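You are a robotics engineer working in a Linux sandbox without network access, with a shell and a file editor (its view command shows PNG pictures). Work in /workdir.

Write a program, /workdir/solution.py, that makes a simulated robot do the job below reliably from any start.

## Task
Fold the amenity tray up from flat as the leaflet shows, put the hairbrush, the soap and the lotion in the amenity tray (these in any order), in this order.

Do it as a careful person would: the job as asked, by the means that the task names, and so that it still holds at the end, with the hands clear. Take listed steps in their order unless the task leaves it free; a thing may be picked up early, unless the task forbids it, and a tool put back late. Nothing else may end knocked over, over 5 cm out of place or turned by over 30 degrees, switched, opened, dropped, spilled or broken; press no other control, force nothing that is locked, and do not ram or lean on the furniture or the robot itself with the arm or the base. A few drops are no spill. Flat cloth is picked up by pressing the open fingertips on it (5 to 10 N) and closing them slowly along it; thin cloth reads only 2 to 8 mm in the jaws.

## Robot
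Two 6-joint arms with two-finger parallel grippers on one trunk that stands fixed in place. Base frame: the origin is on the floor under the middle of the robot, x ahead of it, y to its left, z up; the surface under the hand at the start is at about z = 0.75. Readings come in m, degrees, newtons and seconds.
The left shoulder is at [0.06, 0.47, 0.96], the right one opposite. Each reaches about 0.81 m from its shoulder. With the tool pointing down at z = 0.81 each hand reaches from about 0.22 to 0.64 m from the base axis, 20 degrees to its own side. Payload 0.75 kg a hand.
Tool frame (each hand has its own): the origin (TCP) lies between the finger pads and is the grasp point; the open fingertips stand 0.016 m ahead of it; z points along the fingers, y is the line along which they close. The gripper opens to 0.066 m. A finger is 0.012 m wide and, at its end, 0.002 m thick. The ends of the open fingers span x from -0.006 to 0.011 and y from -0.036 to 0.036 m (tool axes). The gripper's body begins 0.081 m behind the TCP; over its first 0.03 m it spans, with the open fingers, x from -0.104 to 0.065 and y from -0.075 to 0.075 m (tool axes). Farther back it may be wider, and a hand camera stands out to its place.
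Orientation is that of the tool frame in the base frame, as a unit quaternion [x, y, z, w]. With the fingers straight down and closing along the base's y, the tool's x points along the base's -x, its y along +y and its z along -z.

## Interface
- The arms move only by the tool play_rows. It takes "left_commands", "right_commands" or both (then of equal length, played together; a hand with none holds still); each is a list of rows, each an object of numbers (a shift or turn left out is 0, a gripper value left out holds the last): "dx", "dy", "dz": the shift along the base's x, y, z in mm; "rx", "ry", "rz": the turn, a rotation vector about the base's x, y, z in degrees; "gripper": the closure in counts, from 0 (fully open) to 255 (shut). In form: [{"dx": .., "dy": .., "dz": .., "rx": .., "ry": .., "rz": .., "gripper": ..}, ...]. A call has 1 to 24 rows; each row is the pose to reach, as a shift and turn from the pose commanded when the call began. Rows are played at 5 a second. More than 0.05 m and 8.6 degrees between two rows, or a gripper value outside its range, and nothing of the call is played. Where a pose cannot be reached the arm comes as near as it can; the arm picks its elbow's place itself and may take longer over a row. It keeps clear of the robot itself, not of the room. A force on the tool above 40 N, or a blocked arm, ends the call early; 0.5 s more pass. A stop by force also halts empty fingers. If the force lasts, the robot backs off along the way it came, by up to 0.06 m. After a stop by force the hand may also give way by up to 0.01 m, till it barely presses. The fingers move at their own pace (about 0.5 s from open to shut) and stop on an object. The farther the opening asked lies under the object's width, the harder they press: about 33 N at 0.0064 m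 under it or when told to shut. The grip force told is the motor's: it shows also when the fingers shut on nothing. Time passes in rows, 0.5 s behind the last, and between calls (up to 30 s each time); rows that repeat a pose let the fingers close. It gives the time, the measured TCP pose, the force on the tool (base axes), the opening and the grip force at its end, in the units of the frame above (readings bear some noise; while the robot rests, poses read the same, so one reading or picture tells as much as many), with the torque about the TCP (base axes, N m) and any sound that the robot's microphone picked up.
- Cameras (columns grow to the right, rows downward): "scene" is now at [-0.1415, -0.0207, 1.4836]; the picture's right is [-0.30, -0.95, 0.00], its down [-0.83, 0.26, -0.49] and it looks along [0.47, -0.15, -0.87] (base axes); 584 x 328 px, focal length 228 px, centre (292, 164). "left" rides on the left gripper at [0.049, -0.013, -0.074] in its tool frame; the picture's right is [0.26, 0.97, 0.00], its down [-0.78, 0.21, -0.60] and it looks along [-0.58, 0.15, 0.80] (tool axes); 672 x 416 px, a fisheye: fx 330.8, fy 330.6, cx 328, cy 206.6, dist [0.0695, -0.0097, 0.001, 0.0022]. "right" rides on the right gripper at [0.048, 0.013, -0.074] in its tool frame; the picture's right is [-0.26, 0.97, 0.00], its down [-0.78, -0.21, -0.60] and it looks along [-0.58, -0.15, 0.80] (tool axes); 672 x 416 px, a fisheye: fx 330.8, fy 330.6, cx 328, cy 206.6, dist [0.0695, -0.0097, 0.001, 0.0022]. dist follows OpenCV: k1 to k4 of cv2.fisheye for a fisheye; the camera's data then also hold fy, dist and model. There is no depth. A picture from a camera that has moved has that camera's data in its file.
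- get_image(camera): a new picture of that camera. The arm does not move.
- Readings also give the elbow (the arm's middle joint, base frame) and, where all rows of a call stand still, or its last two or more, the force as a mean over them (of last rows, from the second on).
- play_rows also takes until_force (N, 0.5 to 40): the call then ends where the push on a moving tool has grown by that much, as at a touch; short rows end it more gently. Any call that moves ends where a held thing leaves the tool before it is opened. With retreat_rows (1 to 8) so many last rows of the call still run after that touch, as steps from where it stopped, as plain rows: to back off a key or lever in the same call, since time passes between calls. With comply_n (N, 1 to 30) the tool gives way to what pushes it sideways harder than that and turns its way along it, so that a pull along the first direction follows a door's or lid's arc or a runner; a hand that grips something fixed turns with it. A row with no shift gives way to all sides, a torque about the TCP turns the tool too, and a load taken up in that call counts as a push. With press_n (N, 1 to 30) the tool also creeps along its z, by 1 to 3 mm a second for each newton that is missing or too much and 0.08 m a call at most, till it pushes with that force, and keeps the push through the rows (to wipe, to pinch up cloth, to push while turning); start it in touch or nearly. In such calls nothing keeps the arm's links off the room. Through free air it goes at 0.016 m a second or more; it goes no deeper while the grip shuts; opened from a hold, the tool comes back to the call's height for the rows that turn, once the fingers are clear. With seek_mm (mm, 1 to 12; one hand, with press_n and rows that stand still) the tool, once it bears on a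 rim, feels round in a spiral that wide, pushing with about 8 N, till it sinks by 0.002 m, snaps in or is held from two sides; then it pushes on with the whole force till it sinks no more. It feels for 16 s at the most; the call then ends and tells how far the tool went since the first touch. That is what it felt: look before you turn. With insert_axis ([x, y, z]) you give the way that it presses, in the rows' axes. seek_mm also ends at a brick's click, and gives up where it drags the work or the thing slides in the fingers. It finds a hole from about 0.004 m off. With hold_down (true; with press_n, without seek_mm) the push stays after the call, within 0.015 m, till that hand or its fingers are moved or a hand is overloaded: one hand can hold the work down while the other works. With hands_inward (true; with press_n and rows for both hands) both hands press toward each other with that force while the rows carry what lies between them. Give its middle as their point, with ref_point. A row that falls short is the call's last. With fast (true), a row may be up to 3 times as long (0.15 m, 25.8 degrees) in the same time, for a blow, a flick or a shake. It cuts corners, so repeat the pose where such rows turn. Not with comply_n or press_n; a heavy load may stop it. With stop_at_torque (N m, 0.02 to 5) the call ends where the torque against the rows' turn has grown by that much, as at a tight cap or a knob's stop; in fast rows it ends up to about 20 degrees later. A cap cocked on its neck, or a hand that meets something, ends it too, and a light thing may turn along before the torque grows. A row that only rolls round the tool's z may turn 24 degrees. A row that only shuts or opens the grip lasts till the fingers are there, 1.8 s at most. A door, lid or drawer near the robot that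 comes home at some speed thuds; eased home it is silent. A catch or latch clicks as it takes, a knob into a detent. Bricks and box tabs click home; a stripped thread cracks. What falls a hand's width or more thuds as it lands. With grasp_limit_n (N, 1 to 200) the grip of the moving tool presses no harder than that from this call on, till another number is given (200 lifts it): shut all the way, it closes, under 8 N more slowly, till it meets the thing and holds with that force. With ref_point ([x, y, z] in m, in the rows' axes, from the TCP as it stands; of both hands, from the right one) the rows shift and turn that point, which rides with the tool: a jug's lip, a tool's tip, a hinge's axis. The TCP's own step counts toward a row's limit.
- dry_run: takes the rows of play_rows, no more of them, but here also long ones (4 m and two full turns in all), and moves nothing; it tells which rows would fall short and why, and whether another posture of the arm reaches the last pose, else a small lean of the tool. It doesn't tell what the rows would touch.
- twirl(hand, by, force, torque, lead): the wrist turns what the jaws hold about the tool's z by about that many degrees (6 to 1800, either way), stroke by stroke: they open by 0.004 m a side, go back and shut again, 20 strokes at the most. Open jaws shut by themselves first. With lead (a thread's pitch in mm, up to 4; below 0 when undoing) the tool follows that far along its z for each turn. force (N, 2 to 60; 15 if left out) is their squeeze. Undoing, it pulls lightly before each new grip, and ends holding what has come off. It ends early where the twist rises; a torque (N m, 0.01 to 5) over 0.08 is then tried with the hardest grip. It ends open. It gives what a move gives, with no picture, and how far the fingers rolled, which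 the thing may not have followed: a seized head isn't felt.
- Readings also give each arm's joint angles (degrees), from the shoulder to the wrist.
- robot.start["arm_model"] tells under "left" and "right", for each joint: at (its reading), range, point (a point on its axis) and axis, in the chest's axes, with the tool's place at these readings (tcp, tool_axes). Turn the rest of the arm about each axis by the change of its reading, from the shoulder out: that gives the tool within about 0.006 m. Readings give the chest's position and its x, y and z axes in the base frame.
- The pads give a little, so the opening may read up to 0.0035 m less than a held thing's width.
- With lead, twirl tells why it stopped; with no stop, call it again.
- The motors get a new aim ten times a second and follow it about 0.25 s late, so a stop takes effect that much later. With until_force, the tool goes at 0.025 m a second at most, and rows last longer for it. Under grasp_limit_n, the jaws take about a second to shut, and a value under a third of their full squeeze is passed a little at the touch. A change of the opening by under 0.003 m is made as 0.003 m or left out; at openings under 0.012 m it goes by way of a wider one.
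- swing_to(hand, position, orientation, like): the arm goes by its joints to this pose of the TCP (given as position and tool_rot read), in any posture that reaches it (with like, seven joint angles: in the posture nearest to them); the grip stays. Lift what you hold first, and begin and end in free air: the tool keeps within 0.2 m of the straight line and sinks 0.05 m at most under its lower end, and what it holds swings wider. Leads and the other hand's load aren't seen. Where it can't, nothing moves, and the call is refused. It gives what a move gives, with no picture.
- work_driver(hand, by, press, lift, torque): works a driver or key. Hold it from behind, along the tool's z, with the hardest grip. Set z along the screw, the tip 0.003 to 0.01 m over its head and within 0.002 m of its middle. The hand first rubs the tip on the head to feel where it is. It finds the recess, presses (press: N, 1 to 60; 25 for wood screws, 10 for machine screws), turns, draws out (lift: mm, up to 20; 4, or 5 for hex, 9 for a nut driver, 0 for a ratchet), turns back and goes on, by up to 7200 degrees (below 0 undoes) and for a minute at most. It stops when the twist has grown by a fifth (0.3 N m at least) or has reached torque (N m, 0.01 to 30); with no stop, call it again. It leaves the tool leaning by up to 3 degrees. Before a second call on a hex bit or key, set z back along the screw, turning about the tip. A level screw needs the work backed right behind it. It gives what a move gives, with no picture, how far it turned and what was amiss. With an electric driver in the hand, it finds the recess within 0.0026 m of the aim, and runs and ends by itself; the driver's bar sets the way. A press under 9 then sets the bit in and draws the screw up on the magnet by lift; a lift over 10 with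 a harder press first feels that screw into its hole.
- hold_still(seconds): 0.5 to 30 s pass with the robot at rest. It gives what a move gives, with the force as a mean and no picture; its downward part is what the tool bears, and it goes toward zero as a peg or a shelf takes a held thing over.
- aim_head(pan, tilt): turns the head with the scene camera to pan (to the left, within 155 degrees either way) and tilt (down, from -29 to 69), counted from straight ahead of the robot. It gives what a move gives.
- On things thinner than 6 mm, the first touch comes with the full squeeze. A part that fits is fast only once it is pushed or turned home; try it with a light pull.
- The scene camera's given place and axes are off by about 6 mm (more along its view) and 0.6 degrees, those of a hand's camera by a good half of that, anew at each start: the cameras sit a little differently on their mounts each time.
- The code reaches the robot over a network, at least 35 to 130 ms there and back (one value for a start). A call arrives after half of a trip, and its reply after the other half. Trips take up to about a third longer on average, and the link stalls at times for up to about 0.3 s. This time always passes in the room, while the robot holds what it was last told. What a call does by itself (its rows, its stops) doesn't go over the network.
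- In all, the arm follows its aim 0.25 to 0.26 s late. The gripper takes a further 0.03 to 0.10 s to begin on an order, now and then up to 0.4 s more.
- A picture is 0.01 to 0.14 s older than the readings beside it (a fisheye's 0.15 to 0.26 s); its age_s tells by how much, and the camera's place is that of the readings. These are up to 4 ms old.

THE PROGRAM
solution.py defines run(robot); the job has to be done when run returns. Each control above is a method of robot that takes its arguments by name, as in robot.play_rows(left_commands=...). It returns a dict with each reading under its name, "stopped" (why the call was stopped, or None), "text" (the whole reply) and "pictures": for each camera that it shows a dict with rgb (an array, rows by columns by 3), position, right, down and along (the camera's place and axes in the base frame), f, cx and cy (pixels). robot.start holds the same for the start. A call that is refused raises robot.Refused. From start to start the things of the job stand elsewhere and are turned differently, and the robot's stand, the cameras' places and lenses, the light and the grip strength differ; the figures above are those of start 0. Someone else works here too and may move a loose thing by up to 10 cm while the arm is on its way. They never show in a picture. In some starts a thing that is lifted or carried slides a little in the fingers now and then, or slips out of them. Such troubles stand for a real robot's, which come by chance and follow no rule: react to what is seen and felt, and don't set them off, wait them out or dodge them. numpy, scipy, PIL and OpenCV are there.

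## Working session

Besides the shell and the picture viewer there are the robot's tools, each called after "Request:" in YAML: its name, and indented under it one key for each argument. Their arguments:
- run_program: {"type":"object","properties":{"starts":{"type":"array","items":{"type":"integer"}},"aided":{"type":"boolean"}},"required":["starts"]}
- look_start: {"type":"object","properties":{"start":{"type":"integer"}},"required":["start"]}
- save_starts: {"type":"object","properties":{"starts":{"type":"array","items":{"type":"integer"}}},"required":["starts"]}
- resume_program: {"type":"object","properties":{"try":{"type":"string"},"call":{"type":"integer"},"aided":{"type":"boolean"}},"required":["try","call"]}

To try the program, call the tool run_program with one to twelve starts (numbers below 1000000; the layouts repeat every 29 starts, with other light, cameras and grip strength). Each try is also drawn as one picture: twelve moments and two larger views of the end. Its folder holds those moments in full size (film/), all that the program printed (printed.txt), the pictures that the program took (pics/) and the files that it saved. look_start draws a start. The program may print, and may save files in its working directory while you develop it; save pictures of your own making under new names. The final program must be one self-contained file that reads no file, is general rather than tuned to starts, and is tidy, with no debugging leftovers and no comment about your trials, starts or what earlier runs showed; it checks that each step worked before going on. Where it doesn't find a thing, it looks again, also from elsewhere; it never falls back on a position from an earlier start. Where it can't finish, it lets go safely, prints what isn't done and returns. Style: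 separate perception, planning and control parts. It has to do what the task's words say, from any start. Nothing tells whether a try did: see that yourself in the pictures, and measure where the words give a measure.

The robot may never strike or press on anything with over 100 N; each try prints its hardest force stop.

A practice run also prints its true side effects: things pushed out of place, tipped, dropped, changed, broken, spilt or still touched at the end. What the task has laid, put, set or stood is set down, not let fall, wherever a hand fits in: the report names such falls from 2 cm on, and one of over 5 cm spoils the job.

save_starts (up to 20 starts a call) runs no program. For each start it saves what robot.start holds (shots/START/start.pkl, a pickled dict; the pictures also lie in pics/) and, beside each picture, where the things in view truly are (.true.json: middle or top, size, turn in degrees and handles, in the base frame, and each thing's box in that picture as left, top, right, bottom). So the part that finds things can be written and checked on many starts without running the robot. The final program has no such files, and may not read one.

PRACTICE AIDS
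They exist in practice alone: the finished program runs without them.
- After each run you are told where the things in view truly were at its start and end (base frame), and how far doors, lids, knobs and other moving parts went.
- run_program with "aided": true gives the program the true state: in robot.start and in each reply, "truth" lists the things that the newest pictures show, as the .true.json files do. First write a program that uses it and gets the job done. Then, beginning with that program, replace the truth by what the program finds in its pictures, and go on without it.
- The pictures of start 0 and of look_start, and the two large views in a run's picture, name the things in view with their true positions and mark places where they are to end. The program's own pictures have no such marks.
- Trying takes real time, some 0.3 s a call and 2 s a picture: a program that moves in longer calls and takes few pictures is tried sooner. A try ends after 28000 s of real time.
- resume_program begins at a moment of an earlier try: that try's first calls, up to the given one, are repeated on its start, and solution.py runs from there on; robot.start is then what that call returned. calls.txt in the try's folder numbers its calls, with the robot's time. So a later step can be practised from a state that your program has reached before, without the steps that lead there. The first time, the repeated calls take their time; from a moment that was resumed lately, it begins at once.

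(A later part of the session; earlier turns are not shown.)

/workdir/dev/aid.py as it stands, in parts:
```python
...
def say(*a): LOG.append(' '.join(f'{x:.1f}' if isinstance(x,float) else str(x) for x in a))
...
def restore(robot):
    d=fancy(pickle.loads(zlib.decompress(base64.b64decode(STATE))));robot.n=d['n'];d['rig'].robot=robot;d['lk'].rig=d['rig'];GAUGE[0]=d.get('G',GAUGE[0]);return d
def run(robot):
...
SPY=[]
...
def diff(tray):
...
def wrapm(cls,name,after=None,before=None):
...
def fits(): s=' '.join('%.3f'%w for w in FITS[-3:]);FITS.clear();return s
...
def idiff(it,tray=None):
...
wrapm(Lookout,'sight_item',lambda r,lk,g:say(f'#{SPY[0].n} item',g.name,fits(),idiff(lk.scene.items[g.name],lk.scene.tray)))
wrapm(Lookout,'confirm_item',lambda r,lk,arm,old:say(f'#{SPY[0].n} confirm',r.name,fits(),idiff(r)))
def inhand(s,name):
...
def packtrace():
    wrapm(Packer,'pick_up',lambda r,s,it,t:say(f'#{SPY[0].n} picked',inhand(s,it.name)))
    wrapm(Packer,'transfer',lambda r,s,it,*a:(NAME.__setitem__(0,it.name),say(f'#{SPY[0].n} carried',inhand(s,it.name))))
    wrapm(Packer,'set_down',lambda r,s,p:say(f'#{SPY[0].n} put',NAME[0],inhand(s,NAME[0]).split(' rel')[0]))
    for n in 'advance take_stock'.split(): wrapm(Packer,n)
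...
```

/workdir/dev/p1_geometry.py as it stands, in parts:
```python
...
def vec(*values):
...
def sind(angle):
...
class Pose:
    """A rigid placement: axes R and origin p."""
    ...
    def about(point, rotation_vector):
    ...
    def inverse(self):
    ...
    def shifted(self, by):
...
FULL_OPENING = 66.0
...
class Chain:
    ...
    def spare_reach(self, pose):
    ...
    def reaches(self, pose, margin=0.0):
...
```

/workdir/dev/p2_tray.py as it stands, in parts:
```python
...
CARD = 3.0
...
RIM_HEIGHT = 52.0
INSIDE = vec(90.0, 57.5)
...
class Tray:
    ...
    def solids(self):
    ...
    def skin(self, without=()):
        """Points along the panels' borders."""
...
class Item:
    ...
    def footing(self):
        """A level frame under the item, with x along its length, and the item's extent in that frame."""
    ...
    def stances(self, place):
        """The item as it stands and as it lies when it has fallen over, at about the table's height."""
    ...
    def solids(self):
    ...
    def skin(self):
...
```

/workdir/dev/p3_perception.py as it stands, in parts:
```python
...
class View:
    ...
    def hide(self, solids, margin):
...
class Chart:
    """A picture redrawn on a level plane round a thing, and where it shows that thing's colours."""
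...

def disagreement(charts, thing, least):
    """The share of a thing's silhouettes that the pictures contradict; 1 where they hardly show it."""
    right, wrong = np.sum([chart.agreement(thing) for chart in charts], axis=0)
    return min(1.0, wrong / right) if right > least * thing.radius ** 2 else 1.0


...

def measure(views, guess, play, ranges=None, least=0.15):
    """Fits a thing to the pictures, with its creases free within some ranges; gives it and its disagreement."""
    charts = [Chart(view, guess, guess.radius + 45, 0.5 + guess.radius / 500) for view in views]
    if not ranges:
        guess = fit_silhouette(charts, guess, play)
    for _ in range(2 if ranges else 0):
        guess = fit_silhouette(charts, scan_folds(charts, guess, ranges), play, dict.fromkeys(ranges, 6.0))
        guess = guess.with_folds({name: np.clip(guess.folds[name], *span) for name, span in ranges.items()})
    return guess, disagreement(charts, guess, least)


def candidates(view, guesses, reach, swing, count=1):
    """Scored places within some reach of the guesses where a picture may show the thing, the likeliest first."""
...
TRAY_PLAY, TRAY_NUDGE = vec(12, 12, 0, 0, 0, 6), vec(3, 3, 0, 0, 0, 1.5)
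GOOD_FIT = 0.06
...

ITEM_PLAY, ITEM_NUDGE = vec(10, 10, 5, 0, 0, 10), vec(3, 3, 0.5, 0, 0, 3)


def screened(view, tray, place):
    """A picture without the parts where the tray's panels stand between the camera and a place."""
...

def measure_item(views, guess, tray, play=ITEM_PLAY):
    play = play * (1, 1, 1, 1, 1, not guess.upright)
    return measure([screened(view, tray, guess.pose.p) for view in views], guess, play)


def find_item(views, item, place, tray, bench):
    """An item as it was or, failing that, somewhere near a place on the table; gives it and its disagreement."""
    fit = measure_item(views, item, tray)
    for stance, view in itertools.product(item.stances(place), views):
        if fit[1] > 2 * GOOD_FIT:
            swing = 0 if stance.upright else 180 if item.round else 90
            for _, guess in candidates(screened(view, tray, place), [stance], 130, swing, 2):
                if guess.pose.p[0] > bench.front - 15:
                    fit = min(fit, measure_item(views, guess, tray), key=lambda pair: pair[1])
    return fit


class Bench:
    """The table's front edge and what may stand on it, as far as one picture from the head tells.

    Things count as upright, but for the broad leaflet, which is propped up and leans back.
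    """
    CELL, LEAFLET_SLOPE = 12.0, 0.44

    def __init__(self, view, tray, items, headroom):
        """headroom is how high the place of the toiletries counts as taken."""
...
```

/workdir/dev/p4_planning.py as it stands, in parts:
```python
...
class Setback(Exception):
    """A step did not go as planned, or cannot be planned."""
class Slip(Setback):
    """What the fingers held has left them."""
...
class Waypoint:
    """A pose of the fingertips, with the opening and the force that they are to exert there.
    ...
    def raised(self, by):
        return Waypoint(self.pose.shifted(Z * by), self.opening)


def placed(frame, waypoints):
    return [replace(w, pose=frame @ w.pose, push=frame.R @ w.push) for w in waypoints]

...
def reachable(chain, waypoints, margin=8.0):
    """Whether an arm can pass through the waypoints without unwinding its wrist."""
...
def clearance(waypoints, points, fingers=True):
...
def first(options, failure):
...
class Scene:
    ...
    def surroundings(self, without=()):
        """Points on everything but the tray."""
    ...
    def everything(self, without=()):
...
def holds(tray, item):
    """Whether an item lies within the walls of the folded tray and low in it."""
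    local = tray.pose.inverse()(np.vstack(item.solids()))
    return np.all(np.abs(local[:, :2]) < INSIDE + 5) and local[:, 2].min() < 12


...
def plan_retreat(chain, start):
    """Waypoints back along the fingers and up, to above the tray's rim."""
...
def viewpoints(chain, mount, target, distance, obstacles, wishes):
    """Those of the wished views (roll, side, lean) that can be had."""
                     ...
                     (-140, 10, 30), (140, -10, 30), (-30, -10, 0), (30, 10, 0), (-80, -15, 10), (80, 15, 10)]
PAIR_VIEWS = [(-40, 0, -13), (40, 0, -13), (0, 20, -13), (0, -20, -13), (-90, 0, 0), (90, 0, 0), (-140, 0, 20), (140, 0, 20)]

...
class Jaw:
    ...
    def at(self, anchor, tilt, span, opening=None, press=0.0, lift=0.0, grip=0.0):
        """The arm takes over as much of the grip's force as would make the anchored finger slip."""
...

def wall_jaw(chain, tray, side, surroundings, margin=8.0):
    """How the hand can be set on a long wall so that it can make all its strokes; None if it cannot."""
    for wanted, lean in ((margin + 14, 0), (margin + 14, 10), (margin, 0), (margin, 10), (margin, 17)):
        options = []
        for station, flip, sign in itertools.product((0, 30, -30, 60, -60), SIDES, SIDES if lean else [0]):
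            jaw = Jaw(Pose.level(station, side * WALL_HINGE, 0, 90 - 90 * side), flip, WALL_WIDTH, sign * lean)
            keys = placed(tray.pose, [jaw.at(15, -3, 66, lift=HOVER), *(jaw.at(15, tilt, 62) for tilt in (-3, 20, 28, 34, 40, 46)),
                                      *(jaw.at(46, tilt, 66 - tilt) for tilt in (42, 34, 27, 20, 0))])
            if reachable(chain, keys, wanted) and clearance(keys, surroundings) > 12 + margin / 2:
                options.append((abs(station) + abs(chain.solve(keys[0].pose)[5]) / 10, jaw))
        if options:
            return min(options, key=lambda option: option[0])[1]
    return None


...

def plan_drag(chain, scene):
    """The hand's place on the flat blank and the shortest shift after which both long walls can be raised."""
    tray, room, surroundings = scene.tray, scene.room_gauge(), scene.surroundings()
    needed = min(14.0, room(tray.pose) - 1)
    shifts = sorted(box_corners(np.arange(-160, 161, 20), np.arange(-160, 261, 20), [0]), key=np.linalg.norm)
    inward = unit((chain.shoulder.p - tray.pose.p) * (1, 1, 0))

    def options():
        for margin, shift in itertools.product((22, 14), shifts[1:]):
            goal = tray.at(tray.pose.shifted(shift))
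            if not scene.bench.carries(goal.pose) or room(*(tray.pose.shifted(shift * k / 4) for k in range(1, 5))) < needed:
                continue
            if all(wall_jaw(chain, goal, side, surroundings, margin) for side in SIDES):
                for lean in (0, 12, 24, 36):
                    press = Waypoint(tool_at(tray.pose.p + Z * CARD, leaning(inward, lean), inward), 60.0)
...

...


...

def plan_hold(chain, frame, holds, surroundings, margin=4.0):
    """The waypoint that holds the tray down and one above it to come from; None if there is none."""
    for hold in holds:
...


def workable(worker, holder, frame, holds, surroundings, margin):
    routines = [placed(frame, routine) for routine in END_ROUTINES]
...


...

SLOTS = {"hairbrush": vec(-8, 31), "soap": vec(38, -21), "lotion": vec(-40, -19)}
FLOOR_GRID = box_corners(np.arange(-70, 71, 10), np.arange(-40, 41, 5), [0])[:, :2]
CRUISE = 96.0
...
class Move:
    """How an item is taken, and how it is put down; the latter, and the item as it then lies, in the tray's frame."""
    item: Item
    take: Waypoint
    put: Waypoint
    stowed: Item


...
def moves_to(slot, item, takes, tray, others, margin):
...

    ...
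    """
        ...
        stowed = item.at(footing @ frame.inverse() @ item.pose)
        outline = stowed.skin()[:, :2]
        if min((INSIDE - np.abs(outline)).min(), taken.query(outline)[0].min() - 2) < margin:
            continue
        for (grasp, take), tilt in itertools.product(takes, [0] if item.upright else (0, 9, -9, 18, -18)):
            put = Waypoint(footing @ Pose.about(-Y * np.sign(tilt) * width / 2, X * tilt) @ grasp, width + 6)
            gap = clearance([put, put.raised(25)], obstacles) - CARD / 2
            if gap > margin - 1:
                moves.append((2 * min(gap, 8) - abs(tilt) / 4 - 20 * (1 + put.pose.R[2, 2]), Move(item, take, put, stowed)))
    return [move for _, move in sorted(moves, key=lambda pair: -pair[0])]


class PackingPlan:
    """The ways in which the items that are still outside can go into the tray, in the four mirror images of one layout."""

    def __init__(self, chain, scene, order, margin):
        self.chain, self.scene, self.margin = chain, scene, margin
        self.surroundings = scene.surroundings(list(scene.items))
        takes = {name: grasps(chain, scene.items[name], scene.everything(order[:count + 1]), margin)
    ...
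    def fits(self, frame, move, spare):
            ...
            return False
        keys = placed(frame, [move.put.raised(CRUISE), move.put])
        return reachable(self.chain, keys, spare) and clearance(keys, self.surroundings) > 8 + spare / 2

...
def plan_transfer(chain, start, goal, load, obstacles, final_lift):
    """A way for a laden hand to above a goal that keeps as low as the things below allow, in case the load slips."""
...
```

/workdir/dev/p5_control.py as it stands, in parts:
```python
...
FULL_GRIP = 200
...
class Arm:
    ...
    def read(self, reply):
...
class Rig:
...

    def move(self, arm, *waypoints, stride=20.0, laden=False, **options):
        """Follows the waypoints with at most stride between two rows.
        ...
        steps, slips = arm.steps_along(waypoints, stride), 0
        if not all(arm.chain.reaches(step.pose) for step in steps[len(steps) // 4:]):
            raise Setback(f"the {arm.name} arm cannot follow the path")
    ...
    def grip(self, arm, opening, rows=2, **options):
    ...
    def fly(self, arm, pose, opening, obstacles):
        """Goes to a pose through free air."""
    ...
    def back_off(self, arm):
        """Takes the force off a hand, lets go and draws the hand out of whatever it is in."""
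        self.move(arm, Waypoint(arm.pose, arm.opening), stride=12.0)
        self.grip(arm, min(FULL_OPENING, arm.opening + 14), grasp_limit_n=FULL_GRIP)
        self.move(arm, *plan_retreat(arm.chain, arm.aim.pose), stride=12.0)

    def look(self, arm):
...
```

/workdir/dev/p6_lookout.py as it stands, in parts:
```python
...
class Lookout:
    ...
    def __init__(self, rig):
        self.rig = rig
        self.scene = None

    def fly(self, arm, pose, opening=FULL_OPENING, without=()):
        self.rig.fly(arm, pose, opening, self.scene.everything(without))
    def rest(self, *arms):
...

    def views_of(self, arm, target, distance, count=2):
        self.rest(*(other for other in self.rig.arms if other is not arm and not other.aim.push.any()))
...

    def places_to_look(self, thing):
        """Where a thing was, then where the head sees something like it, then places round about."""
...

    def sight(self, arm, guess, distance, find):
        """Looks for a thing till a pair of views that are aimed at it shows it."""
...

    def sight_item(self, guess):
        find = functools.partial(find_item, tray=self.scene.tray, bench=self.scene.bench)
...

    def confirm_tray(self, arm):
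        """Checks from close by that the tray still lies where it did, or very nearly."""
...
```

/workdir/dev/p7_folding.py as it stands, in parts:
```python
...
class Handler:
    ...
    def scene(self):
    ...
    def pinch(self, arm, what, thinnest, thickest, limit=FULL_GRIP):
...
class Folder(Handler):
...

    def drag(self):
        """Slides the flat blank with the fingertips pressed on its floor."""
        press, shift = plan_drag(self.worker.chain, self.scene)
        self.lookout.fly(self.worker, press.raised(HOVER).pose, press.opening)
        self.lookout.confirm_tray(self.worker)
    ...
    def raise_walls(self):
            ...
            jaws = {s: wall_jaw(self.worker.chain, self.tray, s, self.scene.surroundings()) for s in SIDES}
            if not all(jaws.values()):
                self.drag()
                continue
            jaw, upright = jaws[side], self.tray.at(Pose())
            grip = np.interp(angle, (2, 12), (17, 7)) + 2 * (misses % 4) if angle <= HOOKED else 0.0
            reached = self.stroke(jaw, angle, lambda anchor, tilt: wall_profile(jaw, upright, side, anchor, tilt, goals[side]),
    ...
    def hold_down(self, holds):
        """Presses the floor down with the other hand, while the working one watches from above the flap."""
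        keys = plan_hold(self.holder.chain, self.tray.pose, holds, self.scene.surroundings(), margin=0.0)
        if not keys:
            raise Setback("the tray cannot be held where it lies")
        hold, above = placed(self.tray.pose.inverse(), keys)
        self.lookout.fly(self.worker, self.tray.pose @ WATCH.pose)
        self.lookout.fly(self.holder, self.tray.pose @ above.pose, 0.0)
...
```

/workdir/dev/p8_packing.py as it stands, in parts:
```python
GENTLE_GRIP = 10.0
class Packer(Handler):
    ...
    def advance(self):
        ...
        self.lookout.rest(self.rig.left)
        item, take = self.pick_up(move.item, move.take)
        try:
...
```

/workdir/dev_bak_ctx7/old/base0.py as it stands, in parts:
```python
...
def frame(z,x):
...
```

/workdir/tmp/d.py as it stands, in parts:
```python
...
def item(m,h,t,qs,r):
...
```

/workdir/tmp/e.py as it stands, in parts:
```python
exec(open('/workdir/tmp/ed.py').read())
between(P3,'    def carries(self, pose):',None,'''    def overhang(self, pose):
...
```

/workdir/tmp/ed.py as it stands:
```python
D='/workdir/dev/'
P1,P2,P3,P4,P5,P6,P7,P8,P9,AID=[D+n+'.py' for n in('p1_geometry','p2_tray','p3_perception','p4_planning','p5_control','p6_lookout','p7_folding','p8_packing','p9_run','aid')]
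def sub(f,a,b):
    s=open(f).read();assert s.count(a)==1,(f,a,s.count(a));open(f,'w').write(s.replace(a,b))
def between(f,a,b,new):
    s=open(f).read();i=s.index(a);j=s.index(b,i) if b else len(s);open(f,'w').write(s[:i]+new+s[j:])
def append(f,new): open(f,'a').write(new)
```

```bash
cd /workdir; for d in runs/082_start* runs/076_start*; do echo "$d $(sed '/WALLS/q' $d/log.txt | grep -c 'stroke at') drags $(grep -c '^drag' $d/log.txt) $(grep -m1 ' sight' $d/log.txt | sed 's/.*T \[\([^]]*\)\].*/\1/') | $(sed '/WALLS/q' $d/log.txt | grep 'stroke at' | sed 's/.*stroke at \[ *\([-0-9.]*\) *\([-0-9.]*\) *\] \([-0-9.]*\) .*/\1,\2,\3/' | sort | uniq -c | tr -s ' \n' ' ')"; done
```

```text
runs/082_start30 9 drags 1 405.7 131.8 78.1 |  1 0.,-59.,0 4 30.,-59.,0 2 30.,59.,0 2 60.,59.,0 
runs/082_start31 11 drags 0 403.9 110.3 -56.8 |  5 -30.,-59.,0 6 0.,59.,0 
runs/082_start33 13 drags 0 347.2 198.5 39.1 |  7 0.,-59.,10 4 0.,59.,0 2 30.,59.,0 
runs/082_start34 9 drags 5 356.9 110.5 81.0 |  5 0.,-59.,0 4 60.,59.,-10 
runs/082_start35 8 drags 0 447.0 105.7 -41.1 |  4 -30.,-59.,0 4 -30.,59.,0 
runs/082_start36 9 drags 1 454.1 110.7 -84.3 |  1 -30.,-59.,-10 1 -30.,-59.,10 1 -60.,-59.,-10 1 -60.,-59.,0 5 -60.,59.,0 
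runs/082_start37 8 drags 2 377.0 289.1 -89.2 |  4 0.,-59.,0 4 30.,59.,0 
runs/082_start38 8 drags 1 477.8 187.9 -83.2 |  1 -30.,-59.,10 3 -30.,59.,0 1 -60.,-59.,-10 1 -60.,-59.,0 1 -60.,-59.,10 1 -60.,59.,0 
runs/082_start39 9 drags 2 401.9 92.4 86.6 |  1 0.,-59.,0 3 30.,-59.,0 1 60.,-59.,0 3 60.,59.,-10 1 60.,59.,0 
runs/082_start40 32 drags 2 314.8 122.6 52.0 |  4 0.,-59.,17 1 30.,-59.,10 2 30.,-59.,17 1 30.,59.,-10 7 60.,59.,0 12 60.,59.,10 5 60.,59.,17 
runs/082_start47 10 drags 1 478.6 239.3 -85.2 |  1 -30.,-59.,-10 1 -30.,-59.,0 1 -30.,-59.,10 2 -60.,-59.,-10 5 0.,59.,0 
runs/082_start50 9 drags 1 516.6 243.3 21.7 |  3 -30.,-59.,0 1 -30.,59.,10 2 -60.,-59.,0 2 -60.,59.,-10 1 -60.,59.,0 
runs/076_start1 12 drags 1 406.1 131.6 78.3 |  3 0.,-59.,0 3 146.3,0.,0.0 2 30.,-59.,0 1 30.,59.,0 2 60.,59.,-10 1 60.,59.,0 
runs/076_start13 12 drags 1 528.7 181.8 13.7 |  5 -30.,-59.,0 2 -60.,59.,-10 1 -60.,59.,0 1 -60.,59.,17 1 0.,-59.,0 2 146.3,0.,0.0 
runs/076_start18 18 drags 1 482.4 237.9 -86.3 |  1 -30.,-59.,0 6 -30.,59.,0 3 -60.,-59.,0 5 0.,59.,0 3 146.3,0.,0.0 
runs/076_start2 15 drags 0 403.1 109.0 -56.7 |  2 -30.,-59.,0 2 0.,-59.,0 5 0.,59.,0 6 146.3,0.,0.0 
runs/076_start21 11 drags 1 518.2 243.1 21.3 |  1 -30.,-59.,0 1 -30.,59.,10 4 -60.,-59.,0 3 -60.,59.,0 2 146.3,0.,0.0 
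runs/076_start25 15 drags 1 444.6 289.8 71.1 |  3 -30.,-59.,10 4 -60.,-59.,10 6 0.,59.,0 2 146.3,0.,0.0 
runs/076_start3 15 drags 0 459.9 165.8 -23.8 |  4 -30.,59.,0 8 0.,-59.,0 3 146.3,0.,0.0 
runs/076_start9 10 drags 1 479.9 188.4 -83.5 |  1 -30.,-59.,-10 2 -30.,-59.,10 1 -60.,-59.,0 4 -60.,59.,0 2 146.3,0.,0.0 
```

```bash
cd /workdir; sed '/WALLS/q' runs/082_start40/log.txt | cut -c1-150 | sed -n '5,75p'
```

```text
#69 item lotion 0.000 1.000 0.000 err [ 2.  -0.6  0.5] 0.0 at [ 289.  -333.6  795. ]
#85 sight 0.000 0.000 err [-1.8  0.8] 0.4 T [314.8 122.6 52.0] W 0,0 |  W 0,0
drag []  #85 tip -61,51,126 e 0,1,-0 F 3,4,-0 w 66.0/66 G 0  W 0,0 slid 2,-1 
#96 stroke at [60. 59.] 10 from 0.0 to 0.0
#103 sight 0.000 0.000 err [-1.4  1. ] 0.4 T [315.5 121.5 51.8] W 7,0 |  W 20,0
#114 stroke at [  0. -59.] 17 from 0.0 to 0.0
#121 sight 0.007 0.000 err [-1.2  0.6] 0.4 T [313.1 121.9 52.2] W 7,5 |  W 2,3
#132 stroke at [60. 59.] 10 from 1.8 to 1.8
#139 sight 0.000 0.000 err [-1.3  1.5] 0.3 T [317.5 118.3 51.5] W 10,5 |  W 23,5
#150 stroke at [  0. -59.] 17 from 5.4 to 41.1
#157 sight 0.006 0.000 err [-1.4  0.5] 0.3 T [310.0 122.0 52.6] W 10,13 |  W 9,11
#168 stroke at [60. 59.] 17 from 9.0 to 9.0
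#175 sight 0.000 0.000 err [-1.3  0.7] 0.4 T [311.6 121.0 52.7] W 11,13 |  W 2,11
#186 stroke at [60. 59.] 17 from 1.9 to 1.9
#193 sight 0.000 0.000 err [-1.8  1.3] 0.2 T [316.8 115.3 51.5] W 12,13 |  W 21,13
#205 stroke at [  0. -59.] 17 from 12.9 to 74.7
#212 sight 0.000 0.000 err [-1.3  0.7] 0.3 T [306.7 122.3 51.4] W 12,29 |  W 7,28
#223 stroke at [60. 59.] 17 from 6.7 to 6.7
#230 sight 0.000 0.000 err [-1.2  1.2] 0.2 T [307.5 120.7 51.4] W 12,29 |  W 21,28
#241 stroke at [60. 59.] 17 from 21.0 to 21.0
#248 sight 0.000 0.000 err [-1.6  0.7] 0.3 T [310.2 117.9 51.5] W 12,28 |  W 17,27
#259 stroke at [60. 59.] 17 from 16.6 to 16.6
#266 sight 0.000 0.000 err [-1.3  1.5] 0.3 T [312.1 115.3 51.3] W 12,28 |  W 21,27
#277 stroke at [60. 59.] 10 from 21.1 to 21.1
#284 sight 0.000 0.000 err [-0.9  0.9] 0.3 T [314.5 114.1 51.6] W 12,28 |  W 19,27
#295 stroke at [60. 59.] 10 from 18.9 to 18.9
#302 sight 0.000 0.000 err [-1.4  1.1] 0.2 T [316.4 112.4 51.8] W 12,28 |  W 20,27
#313 stroke at [60. 59.] 0 from 19.9 to 19.9
#320 sight 0.000 0.000 err [-1.3  0.6] 0.4 T [314.4 114.8 51.8] W 10,28 |  W 4,25
#331 stroke at [60. 59.] 10 from 4.2 to 4.2
#338 sight 0.000 0.000 err [-1.9  0.7] 0.3 T [319.5 109.0 50.4] W 13,28 |  W 18,28
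#349 stroke at [60. 59.] 0 from 18.4 to 18.4
#356 sight 0.000 0.000 err [-1.3  1.1] 0.1 T [316.9 113.7 51.1] W 10,28 |  W 21,27
#367 stroke at [60. 59.] 0 from 21.5 to 21.5
#374 sight 0.000 0.000 err [-1.2  1.1] 0.1 T [315.3 116.0 51.1] W 10,28 |  W 21,27
#385 stroke at [60. 59.] 10 from 21.0 to 21.0
#392 sight 0.000 0.000 err [-1.   1.1] 0.2 T [317.7 114.7 51.2] W 13,28 |  W 18,26
#403 stroke at [60. 59.] 0 from 17.9 to 17.9
#410 sight 0.000 0.000 err [-1.3  1.2] 0.2 T [316.3 117.0 51.4] W 13,28 |  W 22,27
#421 stroke at [60. 59.] 10 from 21.6 to 21.6
#428 sight 0.000 0.000 err [-1.2  0.6] 0.4 T [318.5 116.0 51.6] W 13,28 |  W 17,25
#439 stroke at [60. 59.] 0 from 17.4 to 17.4
#446 sight 0.000 0.000 err [-1.2  0.8] 0.3 T [316.6 118.9 51.7] W 10,28 |  W 15,26
#457 stroke at [60. 59.] 10 from 15.0 to 15.0
#464 sight 0.000 0.000 err [-1.4  1.1] 0.4 T [318.4 118.3 52.2] W 13,28 |  W 20,26
#475 stroke at [60. 59.] 10 from 20.0 to 20.0
#482 sight 0.000 0.000 err [-1.1  0.6] 0.4 T [320.1 117.5 52.7] W 13,28 |  W 18,26
#493 stroke at [60. 59.] 10 from 18.0 to 18.0
#500 sight 0.000 0.000 err [-0.8  0.8] 0.3 T [321.8 116.4 53.0] W 13,28 |  W 19,26
#500 !! raise_walls the long walls do not stay up
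#506 sight 0.000 err [-1.5  1. ] 0.3 T [321.8 116.4 53.0] W 13,28 |  W 19,27 +(e 13,-0 o 0,0,0) -(e 15,-1 o 0,0,0)
#517 stroke at [60. 59.] 0 from 18.9 to 18.9
#524 sight 0.011 0.000 err [-1.5  1.1] 0.2 T [319.8 119.3 53.2] W 13,28 |  W 21,27 +(e 13,-0 o 0,0,0) -(e 15,-1 o 0,0,0)
#535 stroke at [60. 59.] 10 from 21.0 to 21.0
#542 sight 0.008 0.000 err [-1.4  0.8] 0.3 T [321.6 118.1 53.5] W 13,28 |  W 15,26 +(e 13,-0 o 0,0,0) -(e 15,-1 o 0,0,0)
#553 stroke at [60. 59.] 0 from 14.7 to 77.0
#560 sight 0.008 0.001 err [-1.1  0.9] 0.4 T [328.5 112.9 53.3] W 32,28 |  W 32,26 +(e 13,-0 o 0,0,0) -(e 15,-1 o 0,0,0)
#571 stroke at [  0. -59.] 17 from 26.0 to 72.8
#578 sight 0.000 0.000 err [-1.1  1. ] 0.4 T [320.2 120.6 56.7] W 30,36 |  W 31,36 +(e 13,-0 o 0,0,0) -(e 15,-1 o 0,0,0)
#590 stroke at [60. 59.] 10 from 31.4 to 128.9
#597 sight 0.003 0.000 err [-1.2  1.3] 0.3 T [334.2 112.1 56.8] W 72,36 |  W 73,35
#609 stroke at [ 30. -59.] 17 from 35.2 to 117.5
#616 sight 0.000 0.000 err [-2.   1.7] 0.3 T [326.4 116.1 56.9] W 72,68 |  W 73,67
#628 stroke at [ 30. -59.] 17 from 67.4 to 150.0
#635 sight 0.000 0.000 err [-1.6  1.6] 0.2 T [302.8 129.2 61.5] W 70,79 -(e 2,-1 o 0,0,0) |  W 71,78 +(e 0,-2 o 0,0,0)
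#648 sight 0.000 0.000 err [-1.1  1.5] 0.4 T [350.1 139.5 61.9] W 70,78 |  W 71,78 +(e 0,-2 o 0,0,0)
drag []  #648 tip -50,62,128 e 1,0,1 F 2,1,-0 w 66.0/66 G 0  W 70,78 slid 1,-1 
#660 stroke at [30. 59.] -10 from 71.3 to 150.0
#666 sight 0.000 0.007 err [-1.1  1. ] 0.4 T [357.1 136.0 61.8] W 87,78 +(e -7,-1 o 0,-0,nan) -(e -7,-1 o 0,0,0) |  W 112,79 +(e -14,-2 o 0,0,0) -(e -
#678 stroke at [ 30. -59.] 10 from 78.6 to 156.0
#684 sight 0.025 0.000 err [-0.9  0.5] 0.4 T [346.2 140.1 63.3] W 87,93 +(e -7,-29 o 0,-0,nan) -(e -7,-29 o 0,0,0) |  W 86,94 +(e -14,-31 o 0,0,0) -(e
```

```bash
cd /workdir; grep -n -B4 -A8 "cannot follow" runs/082_start50/log.txt | cut -c1-170 | head -40; sed -n '/^class Chain/,/^FINGER_EDGES\|^def finger/p' dev/p1_geometry.py | sed -n '/def solve/,$p' | head -90
```

```text
27-#255 carried tray
28-#261 sight 0.000 0.005 err [-0.  -0.5] 0.1 T [415.3 186.2 64.8] W 90,87 +(e -30,-11 o 0,-0,nan) -(e -30,-11 o 0,-0,-0) |  W 89,88 +(e -27,-9 o 0,0,0) -(e -30,0 o 0,0,0
29-#272 stroke at [146.3   0. ] 0.0 from 0.0 to 38.9
30-#278 sight 0.000 0.005 err [ 0.4 -0.8] 0.0 T [415.1 185.6 64.7] W 90,87 +(e -30,-11 o -0,1,nan) -(e -30,-11 o 0,-0,-0) |  W 89,88 +(e -27,-9 o 0,0,10) -(e -30,0 o 0,0,
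31:#283 !! hold_down the right arm cannot follow the path
32:#283 !! hold_down the right arm cannot follow the path
33:#283 !! close_end the right arm cannot follow the path
34-backed off left
35:#286 !! back_off the right arm cannot follow the path
36:#286 !! back_off the right arm cannot follow the path
37:#286 !! back_off the right arm cannot follow the path
38-#295 sight 0.000 0.008 err [ 0.8 -0.1] 0.0 T [415.1 185.6 64.7] W 90,87 +(e -30,-11 o -0,1,nan) -(e -30,-11 o 0,-0,-0) |  W 90,88 +(e -42,-13 o 0,4,8) -(e -30,0 o 0,0,
39-hold_down []  #302 tip 126,61,98 e 0,2,-0 F -0,-1,-1 w 66.0/66 G 0  W 90,87 +(e -30,nan o 0,1,10) slid 0,0 
40-  holder [-38.5   0.    0.9] lean 40 F [ 1.1 -2.2 14.7]
41-fold_ear [1]  #313 tip 92,29,98 e 0,1,-1 F -1,0,-2 w 24.9/25 G 0  W 87,87 +(e 83,-11 o 0,1,nan) slid 0,1 
42-fold_ear [-1]  #324 tip 93,-28,99 e 0,1,-0 F -0,0,-2 w 24.9/25 G 0  W 87,88 +(e 83,86 o 0,1,nan) slid 0,2 
43-raise_flap []  #331 tip 181,1,125 e -0,1,-1 F 0,0,-2 w 49.9/50 G 0  W 86,87 +(e nan,86 o 52,56,13) slid 1,2 
44-  #336 heard: click, click >> 
45-roll_flap []  #337 tip 95,-0,16 e 1,-0,4 F -0,1,1 w 8.4/0 G 25  W 87,87 +(e 90,90 o 90,80,100) slid 0,2 
    def solve(self, pose):
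        """The joint angles for a pose, elbow up; an arm that falls short comes out straight."""
        local = self.shoulder.inverse() @ pose
        wrist = local.p - local.R[:, 2] * self.lengths[2]
        a, b = self.lengths[:2]
        span = np.clip(np.linalg.norm(wrist), 100, a + b - 1e-6)
        heading = bearing(wrist[0], wrist[1])
        rise = bearing(np.hypot(wrist[0], wrist[1]), wrist[2])
        lean = 90 - rise - np.degrees(np.arccos((a * a + span * span - b * b) / (2 * a * span)))
        pitch = np.degrees(np.arccos((b * b + span * span - a * a) / (2 * b * span))) - rise
        M = (turn(Z * heading) @ turn(Y * pitch)).T @ local.R @ TOOL_IN_LINK.T
        bend = np.degrees(np.arccos(np.clip(M[0, 0], -1, 1)))
        s = self.sense
        return vec(s * heading, lean, pitch - lean, s * bearing(-M[2, 0], M[1, 0]), bend,
                   s * bearing(M[0, 2], M[0, 1])) - self.zero

    def spare_reach(self, pose):
        wrist = pose.p - pose.R[:, 2] * self.lengths[2]
        return self.lengths[:2].sum() - np.linalg.norm(wrist - self.shoulder.p)

    def reaches(self, pose, margin=0.0):
        joints = self.solve(pose)
        room = np.minimum(joints - self.limits[:, 0], self.limits[:, 1] - joints)
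        return self.spare_reach(pose) > 2 + margin and room.min() > 2.5 + margin / 2 and joints[4] > 6 + margin / 2

    def way(self, start, goal):
        """Poses on the straight line to the goal, turned as the joints would turn the tool."""
        first, last = self.solve(start), self.solve(goal)
        count = int(max(np.abs(last - first).max() / 5.5, np.linalg.norm(goal.p - start.p) / 28)) + 1
        poses = []
        for share in np.arange(1, count + 1) / count:
            by_joints = self.pose(first + share * (last - first))
            straight = Pose(by_joints.R, start.p + share * (goal.p - start.p))
            poses.append(straight)
            outward = unit(straight.p - straight.R[:, 2] * self.lengths[2] - self.shoulder.p)
            straight.p -= outward * max(0.0, min(15.0, self.spare_reach(by_joints)) - self.spare_reach(straight))
        return poses[:-1] + [goal]

    def loads(self, joints, contact):
        """The joints' torques from gravity (N m), and their torques per newton at a point of the tool."""
        tip, axes, points = self.links(joints)
        shoulder, elbow, wrist = points[1:4]
        masses = [(1, 0.80, (shoulder + 2 * elbow) / 3), (2, 0.32, 0.65 * elbow + 0.35 * wrist),
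                  (3, 0.41, 0.15 * elbow + 0.85 * wrist), (4, 0.12, wrist + 45 * tip.R[:, 2]),
                  (5, 0.65, tip((-8, 0, -126)))]
        gravity = np.zeros(6)
        for link, mass, centre in masses:
            lever = (centre - points) / 1000
            torque = 9.81 * mass * (lever[:, 0] * axes[:, 1] - lever[:, 1] * axes[:, 0])
            gravity[:link + 1] += torque[:link + 1]
        return gravity, np.cross(axes, tip(contact) - points) / 1000

    def corrected(self, errors):
        """The chain with errors of its joints' zeros (6), its mounting (5) and its two long links."""
        return replace(self, zero=self.zero + errors[:6],
                       shoulder=self.shoulder.nudged(np.r_[errors[6:11], 0]),
                       lengths=self.lengths + np.r_[errors[11:13], 0])


SAG_PER_NM = vec(0, 0.158, 0.160, 0.75, 0.5, 0)
GIVE_PER_NM = vec(0.25, 0.245, 0.25, 0.65, 0.65, 0.65)
FRICTION = vec(0.19, 0.16, 0.37, 0.16, 0.09, 0.29)
FRICTION_PER_NM = vec(0.03, 0.076, 0.02, 0.1, 0.15, 0)

# A finger in the fingertips' frame; its y counts from half the opening.
TIP_MIDDLE, TIP_HALF_WIDTH = 3.2, 4.9
FINGER_EDGES = [((8.1, 2.05, 0), (16.4, 19.55, -40.5), 0.08, 0.9),
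```

```bash
cd /workdir; python3 - <<'E'
exec(open('/workdir/tmp/ed.py').read())
# --- perception
between(P3,'def find_item(','class Bench','''def find_item(views, item, place, tray, bench):
    """An item as it was or, failing that, somewhere near a place on the table; gives it and its disagreement."""
    fit = measure_item(views, item, tray)
    for (stance, handicap), view in itertools.product(zip(item.stances(place), (0, GOOD_FIT)), views):
        if fit[1] > 2 * GOOD_FIT:
            swing = 0 if stance.upright else 180 if item.round else 90
            for _, guess in candidates(screened(view, tray, place), [stance], 130, swing, 2):
                if guess.pose.p[0] > bench.front - 15:
                    found, wrong = measure_item(views, guess, tray)
                    fit = min(fit, (found, wrong + handicap), key=lambda pair: pair[1])
    return fit


''')
sub(P3,'ITEM_PLAY, ITEM_NUDGE = vec(10, 10, 5, 0, 0, 10), vec(3, 3, 0.5, 0, 0, 3)\n\n\n','')
sub(P3,'''def measure_item(views, guess, tray, play=ITEM_PLAY):
    play = play * (1, 1, 1, 1, 1, not guess.upright)
''','''def measure_item(views, guess, tray):
    play = vec(10, 10, 5, 0, 0, 0 if guess.upright else 10)
''')
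sub(P3,'''def measure(views, guess, play, ranges=None, least=0.15):
    """Fits a thing to the pictures, with its creases free within some ranges; gives it and its disagreement."""
    charts = [Chart(view, guess, guess.radius + 45, 0.5 + guess.radius / 500) for view in views]
''','''def charts_of(views, thing):
    return [Chart(view, thing, thing.radius + 45, 0.5 + thing.radius / 500) for view in views]


def measure(views, guess, play, ranges=None, least=0.15):
    """Fits a thing to the pictures, with its creases free within some ranges; gives it and its disagreement."""
    charts = charts_of(views, guess)
''')
sub(P3,'def disagreement(charts, thing, least):','def disagreement(charts, thing, least=0.15):')
# --- planning
sub(P4,'''        return Waypoint(self.pose.shifted(Z * by), self.opening)
''','''        return Waypoint(self.pose.shifted(Z * by), self.opening)

    def withdrawn(self, by):
        return Waypoint(self.pose.shifted(-self.pose.R[:, 2] * by), self.opening)
''')
sub(P4,'local[:, 2].min() < 12','local[:, 2].min() < 20')
sub(P4,'''PAIR_VIEWS = [(-40, 0, -13), (40, 0, -13), (0, 20, -13), (0, -20, -13), (-90, 0, 0), (90, 0, 0), (-140, 0, 20), (140, 0, 20)]''',
'''CLOSE_VIEWS = [(-40, 0, -13), (40, 0, -13), (0, 0, 8), (0, 20, -13), (0, -20, -13), (-90, 0, 0), (90, 0, 0),
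               (-140, 0, 20), (140, 0, 20)]''')
sub(P4,'''def wall_jaw(chain, tray, side, surroundings, margin=8.0):
    """How the hand can be set on a long wall so that it can make all its strokes; None if it cannot."""
    for wanted, lean in ((margin + 14, 0), (margin + 14, 10), (margin, 0), (margin, 10), (margin, 17)):
''','''def wall_jaw(chain, tray, side, surroundings, margin=8.0):
    """How the hand can be set on a long wall so that it can make all its strokes; None if it cannot."""
    for wanted, lean in ((margin + 14, 0), (margin + 14, 10), (margin, 0), (margin, 10), (margin, 17)):
''')
sub(P4,'''def plan_drag(chain, scene):
    """The hand's place on the flat blank and the shortest shift after which both long walls can be raised."""
''','''def plan_drag(chain, scene, least):
    """The hand's place on the blank and the shortest shift, of some least length, after which the long walls can be raised."""
''')
sub(P4,'''        for margin, shift in itertools.product((22, 14), shifts[1:]):''','''        for margin, shift in itertools.product((22, 14), (shift for shift in shifts if np.linalg.norm(shift) >= least)):''')
between(P4,'def plan_hold(','def workable(','''def plan_hold(chain, frame, holds, surroundings, margin):
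    """The waypoint that holds the tray down and one above it to come from; None if there is none."""
    for hold in holds:
        if chain.spare_reach(frame @ hold.pose) > margin + 2:
            hold, = placed(frame, [hold])
            above = hold.withdrawn(40).raised(50)
            if reachable(chain, [hold, hold.raised(10), above], margin) and clearance([hold, above], surroundings) > 6 + margin / 2:
                return hold, above
    return None


''')
sub(P4,'''"soap": vec(38, -21)''','''"soap": vec(38, -24)''')
sub(P4,'''    """How an item is taken, and how it is put down; the latter, and the item as it then lies, in the tray's frame."""
    item: Item
    take: Waypoint
    put: Waypoint
''','''    """How an item is taken and, in the tray's frame, where it comes in over the rim, where it is put and how it then lies."""
    item: Item
    take: Waypoint
    entry: Waypoint
    put: Waypoint
''')
between(P4,'''        outline = stowed.skin()[:, :2]
''','''class PackingPlan''','''        outline = stowed.skin()[:, :2]
        (to_end, to_wall), to_others = (INSIDE - np.abs(outline)).min(axis=0), taken.query(outline)[0].min() - 1
        if to_wall < 2.4 or min(to_end, to_others) < margin:
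            continue
        inward = -Y * np.sign(slot[1]) * np.clip(8 - to_wall, 0, to_others)
        tilts = [0] if item.upright else [tilt for tilt in (0, 9, -9, 18, -18) if width * sind(abs(tilt)) < 9]
        for (grasp, take), tilt in itertools.product(takes, tilts):
            put = Waypoint(footing @ Pose.about(-Y * np.sign(tilt) * width / 2, X * tilt) @ grasp, width + 6)
            entry = Waypoint(put.pose.shifted(inward), put.opening)
            gap = clearance([put, entry.raised(25), put.withdrawn(22)], obstacles) - CARD / 2
            if gap > margin - 1:
                merit = 2 * min(gap, 8) - abs(tilt) / 4 - 20 * (1 + put.pose.R[2, 2])
                moves.append((merit, Move(item, take, entry, put, stowed)))
    return [move for _, move in sorted(moves, key=lambda pair: -pair[0])]


''')
sub(P4,'keys = placed(frame, [move.put.raised(CRUISE), move.put])','keys = placed(frame, [move.entry.raised(CRUISE), move.put, move.put.withdrawn(22)])')
# --- control
sub(P5,'''    def move(self, arm, *waypoints, stride=20.0, laden=False, **options):''','''    def move(self, arm, *waypoints, stride=20.0, laden=False, margin=0.0, **options):''')
sub(P5,'arm.chain.reaches(step.pose) for','arm.chain.reaches(step.pose, margin) for')
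sub(P5,'''        self.move(arm, Waypoint(arm.pose, arm.opening), stride=12.0)
        self.grip(arm, min(FULL_OPENING, arm.opening + 14), grasp_limit_n=FULL_GRIP)
        self.move(arm, *plan_retreat(arm.chain, arm.aim.pose), stride=12.0)
''','''        self.move(arm, Waypoint(arm.pose, arm.opening), stride=12.0, margin=-10.0)
        self.grip(arm, min(FULL_OPENING, arm.opening + 14), margin=-10.0, grasp_limit_n=FULL_GRIP)
        self.move(arm, *plan_retreat(arm.chain, arm.aim.pose), stride=12.0, margin=-10.0)
''')
# --- lookout
sub(P6,'''        self.scene = None
''','''        self.scene = None
        self.doubts = {}
''')
between(P6,'    def views_of(','    def places_to_look','''    def views_of(self, arm, target, distance, count, skip):
        """Pictures of a target from several sides; skip picks other sides, as glare may spoil some."""
        self.rest(*(other for other in self.rig.arms if other is not arm and not other.aim.push.any()))
        wishes = np.roll(CLOSE_VIEWS, -skip, axis=0)
        views = []
        for pose in itertools.islice(viewpoints(arm.chain, arm.mount, target, distance, self.scene.everything(), wishes), count):
            self.fly(arm, pose)
            views.append(self.rig.look(arm))
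        return views

''')
between(P6,'    def sight(self','    def sight_item','''    def sight(self, arm, guess, distance, find, count=2):
        """Looks for a thing till views that are aimed at it show it."""
        for attempt, place in enumerate(self.places_to_look(guess)):
            for _ in range(2):
                views = self.views_of(arm, place, distance, count, 2 * attempt)
                if not views:
                    break
                thing, wrong = find(views, guess, place)
                if wrong > 3 * GOOD_FIT or np.linalg.norm(thing.pose.p - place) > 190:
                    break
                if np.linalg.norm(thing.pose.p - place) < 45:
                    return thing
                guess, place = thing, thing.pose.p
        raise Setback(f"the {guess.name} is not to be seen")

    def sight_tray(self, ranges=None, arm=None):
        """Measures where the tray lies and the angles of the creases that may have changed."""
        find = functools.partial(find_tray, ranges=ranges)
        self.scene.tray = self.sight(arm or self.rig.left, self.scene.tray, 250, find, 3 if ranges else 2)

''')
between(P6,'    def confirm_tray(',None,'''    def doubt(self, thing, moved):
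        """Raises a setback for a thing that seems moved, unless a fresh sighting has just cleared it of that."""
        earlier = self.doubts.pop(thing.name, None)
        if moved and (earlier is None or np.linalg.norm(earlier - thing.pose.p) > 6):
            self.doubts[thing.name] = thing.pose.p
            raise Setback(f"the {thing.name} has moved")

    def confirm_tray(self, arm, load=()):
        """Checks from close by, past what the hand holds, that the tray still lies where it did, or very nearly."""
        old, view = self.scene.tray, self.rig.look(arm)
        view.hide([arm.pose(solid) for solid in load], 12)
        tray, wrong = measure([view], old, TRAY_NUDGE, least=0.02)
        shift = np.abs(tray.skin() - old.skin()).max()
        moved = wrong > 2 * GOOD_FIT or shift > 14
        self.doubt(old, moved)
        if shift > 5 and not moved:
            self.scene.tray = tray

    def confirm_item(self, arm, item):
        """Checks from close by that an item still lies where it did."""
        view = screened(self.rig.look(arm), self.scene.tray, item.pose.p)
        self.doubt(item, disagreement(charts_of([view], item), item) > 2 * GOOD_FIT)

''')
# --- folding
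sub(P7,'''    def drag(self):
        """Slides the flat blank with the fingertips pressed on its floor."""
        press, shift = plan_drag(self.worker.chain, self.scene)
''','''    def drag(self, least):
        """Slides the blank with the fingertips pressed on its floor."""
        press, shift = plan_drag(self.worker.chain, self.scene, least)
''')
sub(P7,'''            if not all(jaws.values()):
                self.drag()
                continue
''','''            if not all(jaws.values()) or misses >= 4:
                self.drag(60 if misses >= 4 else 20)
                misses = 0
                continue
''')
sub(P7,'2 * (misses % 4) if angle','2 * misses if angle')
sub(P7,'''        keys = plan_hold(self.holder.chain, self.tray.pose, holds, self.scene.surroundings(), margin=0.0)
        if not keys:
            raise Setback("the tray cannot be held where it lies")
        hold, above = placed(self.tray.pose.inverse(), keys)
''','''        plans = (plan_hold(self.holder.chain, self.tray.pose, holds, self.scene.surroundings(), margin) for margin in (6, 3, 0))
        hold, above = placed(self.tray.pose.inverse(), first(filter(None, plans), "the tray cannot be held where it lies"))
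''')
# --- packing
between(P8,'''        item, take = self.pick_up(move.item, move.take)''',None,'''        item, take = move.item, move.take
        load = [take.pose.inverse()(solid) for solid in item.solids()]
        self.pick_up(item, take)
        try:
            self.transfer(item, take, *placed(self.tray.pose, [move.entry]), RIM_HEIGHT + 10)
            self.lookout.confirm_tray(self.arm, load)
            self.lower(*placed(self.tray.pose, [move.entry, move.put]))
        except Slip:
            self.scene.items[item.name] = item.stances(self.arm.pose.p)[0]
            raise
        except Setback:
            self.transfer(item, take, take, 20.0)
            self.lower(take, take)
            self.release(take)
            raise
        self.scene.items[item.name] = move.stowed.at(self.tray.pose @ move.stowed.pose)
        self.release(*placed(self.tray.pose, [move.put]))

    def pick_up(self, item, take):
        """Checks the item from just above it and grips it gently."""
        frame, (_, width, height) = item.footing()
        above = take.raised(frame.p[2] + height + 28 - take.pose.p[2])
        self.lookout.fly(self.arm, above.raised(30).pose, take.opening)
        self.rig.move(self.arm, above)
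        self.lookout.confirm_item(self.arm, item)
        self.rig.move(self.arm, take, stride=10)
        self.pinch(self.arm, f"the {item.name}", width - 10, width + 10, GENTLE_GRIP)

    def transfer(self, item, take, goal, lift):
        load = take.pose.inverse()(item.skin())
        way = plan_transfer(self.arm.chain, self.arm.aim.pose, goal, load, self.scene.everything([item.name]), lift)
        self.rig.move(self.arm, way[0], stride=10, laden=True)
        self.rig.move(self.arm, *way[1:], laden=True)
        if self.arm.opening < 12:
            raise Slip(0)

    def lower(self, entry, put):
        """Comes down at the entry, moves over to the place on the way and sets the item down there."""
        height = self.arm.aim.pose.p[2] - put.pose.p[2]
        way = [entry.raised(min(height, 40)), put.raised(min(height, 26)), put.raised(14)]
        self.rig.move(self.arm, *(replace(waypoint, opening=0.0) for waypoint in way), stride=10, laden=True)
        self.rig.move(self.arm, Waypoint(put.pose, 0.0, -Z), stride=4, laden=True)

    def release(self, put):
        """Opens a little and draws the fingers off lengthwise, so that they do not catch on an item that is still aslant."""
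        self.rig.grip(self.arm, min(FULL_OPENING, self.arm.opening + 7), rows=3)
        self.rig.move(self.arm, Waypoint(put.withdrawn(22).pose), stride=6, margin=-10.0)
        self.rig.move(self.arm, Waypoint(put.raised(CRUISE).pose), stride=12, margin=-10.0, grasp_limit_n=FULL_GRIP)
''')
# --- aid
sub(AID,"wrapm(Lookout,'confirm_item',lambda r,lk,arm,old:say(f'#{SPY[0].n} confirm',r.name,fits(),idiff(r)))","wrapm(Lookout,'confirm_item',lambda r,lk,arm,old:say(f'#{SPY[0].n} confirm',old.name,idiff(old)))\nwrapm(Lookout,'doubt',None,lambda lk,t,m:m and say(f'#{SPY[0].n} doubt',t.name,fits(),diff(t)[:40] if isinstance(t,Tray) else idiff(t)))")
sub(AID,"wrapm(Packer,'set_down',","wrapm(Packer,'release',")
sub(AID,"d['lk'].rig=d['rig'];","d['lk'].rig=d['rig'];d['lk'].__dict__.setdefault('doubts',{});")
E
grep -n "PAIR_VIEWS\|ITEM_NUDGE\|ITEM_PLAY\|plan_drag\|plan_hold(" dev/p[0-9]*.py dev/aid.py tmp/pl.py tmp/pp.py; cat tmp/pl.py
```

```text
dev/p4_planning.py:293:def plan_drag(chain, scene, least):
dev/p4_planning.py:399:def plan_hold(chain, frame, holds, surroundings, margin):
dev/p4_planning.py:413:            and plan_hold(holder, frame, holds, surroundings, margin) is not None
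dev/p7_folding.py:61:        press, shift = plan_drag(self.worker.chain, self.scene, least)
dev/p7_folding.py:146:        plans = (plan_hold(self.holder.chain, self.tray.pose, holds, self.scene.surroundings(), margin) for margin in (6, 3, 0))
tmp/pl.py:20:            pr,sh=plan_drag(L.chain,sc);txt+=f' drag {sh[:2]}';sc.tray=sc.tray.at(sc.tray.pose.shifted(sh))
tmp/pl.py:25:            H=holding_poses(sc.tray);g,path=plan_carry(L.chain,sc,work_poses(L.chain,R.chain,sc,H));sc.tray=sc.tray.at(path[-1]);h=plan_hold(R.chain,path[-1],H,sc.surroundings())[0].pose;hl=path[-1].inverse()@h
exec(open('/workdir/tmp/env.py').read())
def scene_of(s):
    st=start(s);T=truth(s);L,R=Arm('left',st),Arm('right',st)
    import os
    f=f'/workdir/runs/055_start{s}/views.pkl'
    tray=Tray(Pose.level(*np.array(T['amenity tray']['centre'][:2])*1000,TABLE,T['amenity tray']['yaw']))
    items=[it.at(Pose.level(*np.array(T[it.name]['centre'])*1000,T[it.name]['yaw'])) for it in ITEMS]
    p=st['pictures']['scene'];v=View(p,reported_camera(p));b=Bench(v,tray,items,0)
    x0=b.front if b.front>240 else 205
    lf=T.get('folding leaflet');lx,ly=(lf['centre'][0]*1000-96,lf['centre'][1]*1000+215) if lf else (x0+235,-10 if T['soap']['centre'][1]>-0.25 else -90)
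    b.fixed=np.vstack([(lambda P:P+X*(P[:,2:]-750)*0.44)(box_skin(vec(lx-6,ly-430,750),vec(lx+100,ly,1020),14)),box_skin(vec(x0+400,130,750),vec(x0+560,460,880),14),box_corners([PLATFORM_FRONT],np.arange(-560,561,12),np.arange(TABLE,PLATFORM_TOP,12)),Bench.board_under(items)])
    return L,R,Scene(b,tray,items)
f=lambda p:'(%.0f %.0f %.0f)'%(p.p[0],p.p[1],p.yaw)
if __name__=='__main__':
  for s in map(int,sys.argv[1:]):
    L,R,sc=scene_of(s);t0=time.time();txt=f'{s} x0 {sc.bench.front:.0f} {f(sc.tray.pose)}'
    try:
        st=[wall_jaw(L.chain,sc.tray,k,sc.surroundings()) for k in SIDES]
        if not all(st):
            pr,sh=plan_drag(L.chain,sc);txt+=f' drag {sh[:2]}';sc.tray=sc.tray.at(sc.tray.pose.shifted(sh))
        else: txt+=f' st {st}'
        sc.tray=sc.tray.with_folds({('wall',k):89 for k in SIDES})
        for end in (0,1):
            if end==0 and abs(wrap(sc.tray.pose.yaw-80))>90: sc.tray=sc.tray.reversed()
            H=holding_poses(sc.tray);g,path=plan_carry(L.chain,sc,work_poses(L.chain,R.chain,sc,H));sc.tray=sc.tray.at(path[-1]);h=plan_hold(R.chain,path[-1],H,sc.surroundings())[0].pose;hl=path[-1].inverse()@h
            txt+=f' | {f(path[-1])} n{len(path)} gx{g.pose.p[0]:.0f} H{len(H)} lean {np.degrees(np.arccos(-h.R[2,2])):.0f} at {hl.p[:2]} to {bearing(-hl.R[0,2],-hl.R[1,2]):.0f}'
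            sc.tray=sc.tray.with_folds({**end_folds(1,90,90,90),('ear',1,1):90,('ear',1,-1):90}).reversed()
    except Setback as e: txt+=' FAIL '+str(e)
    print(txt,'%.0fs'%(time.time()-t0),flush=True)
```

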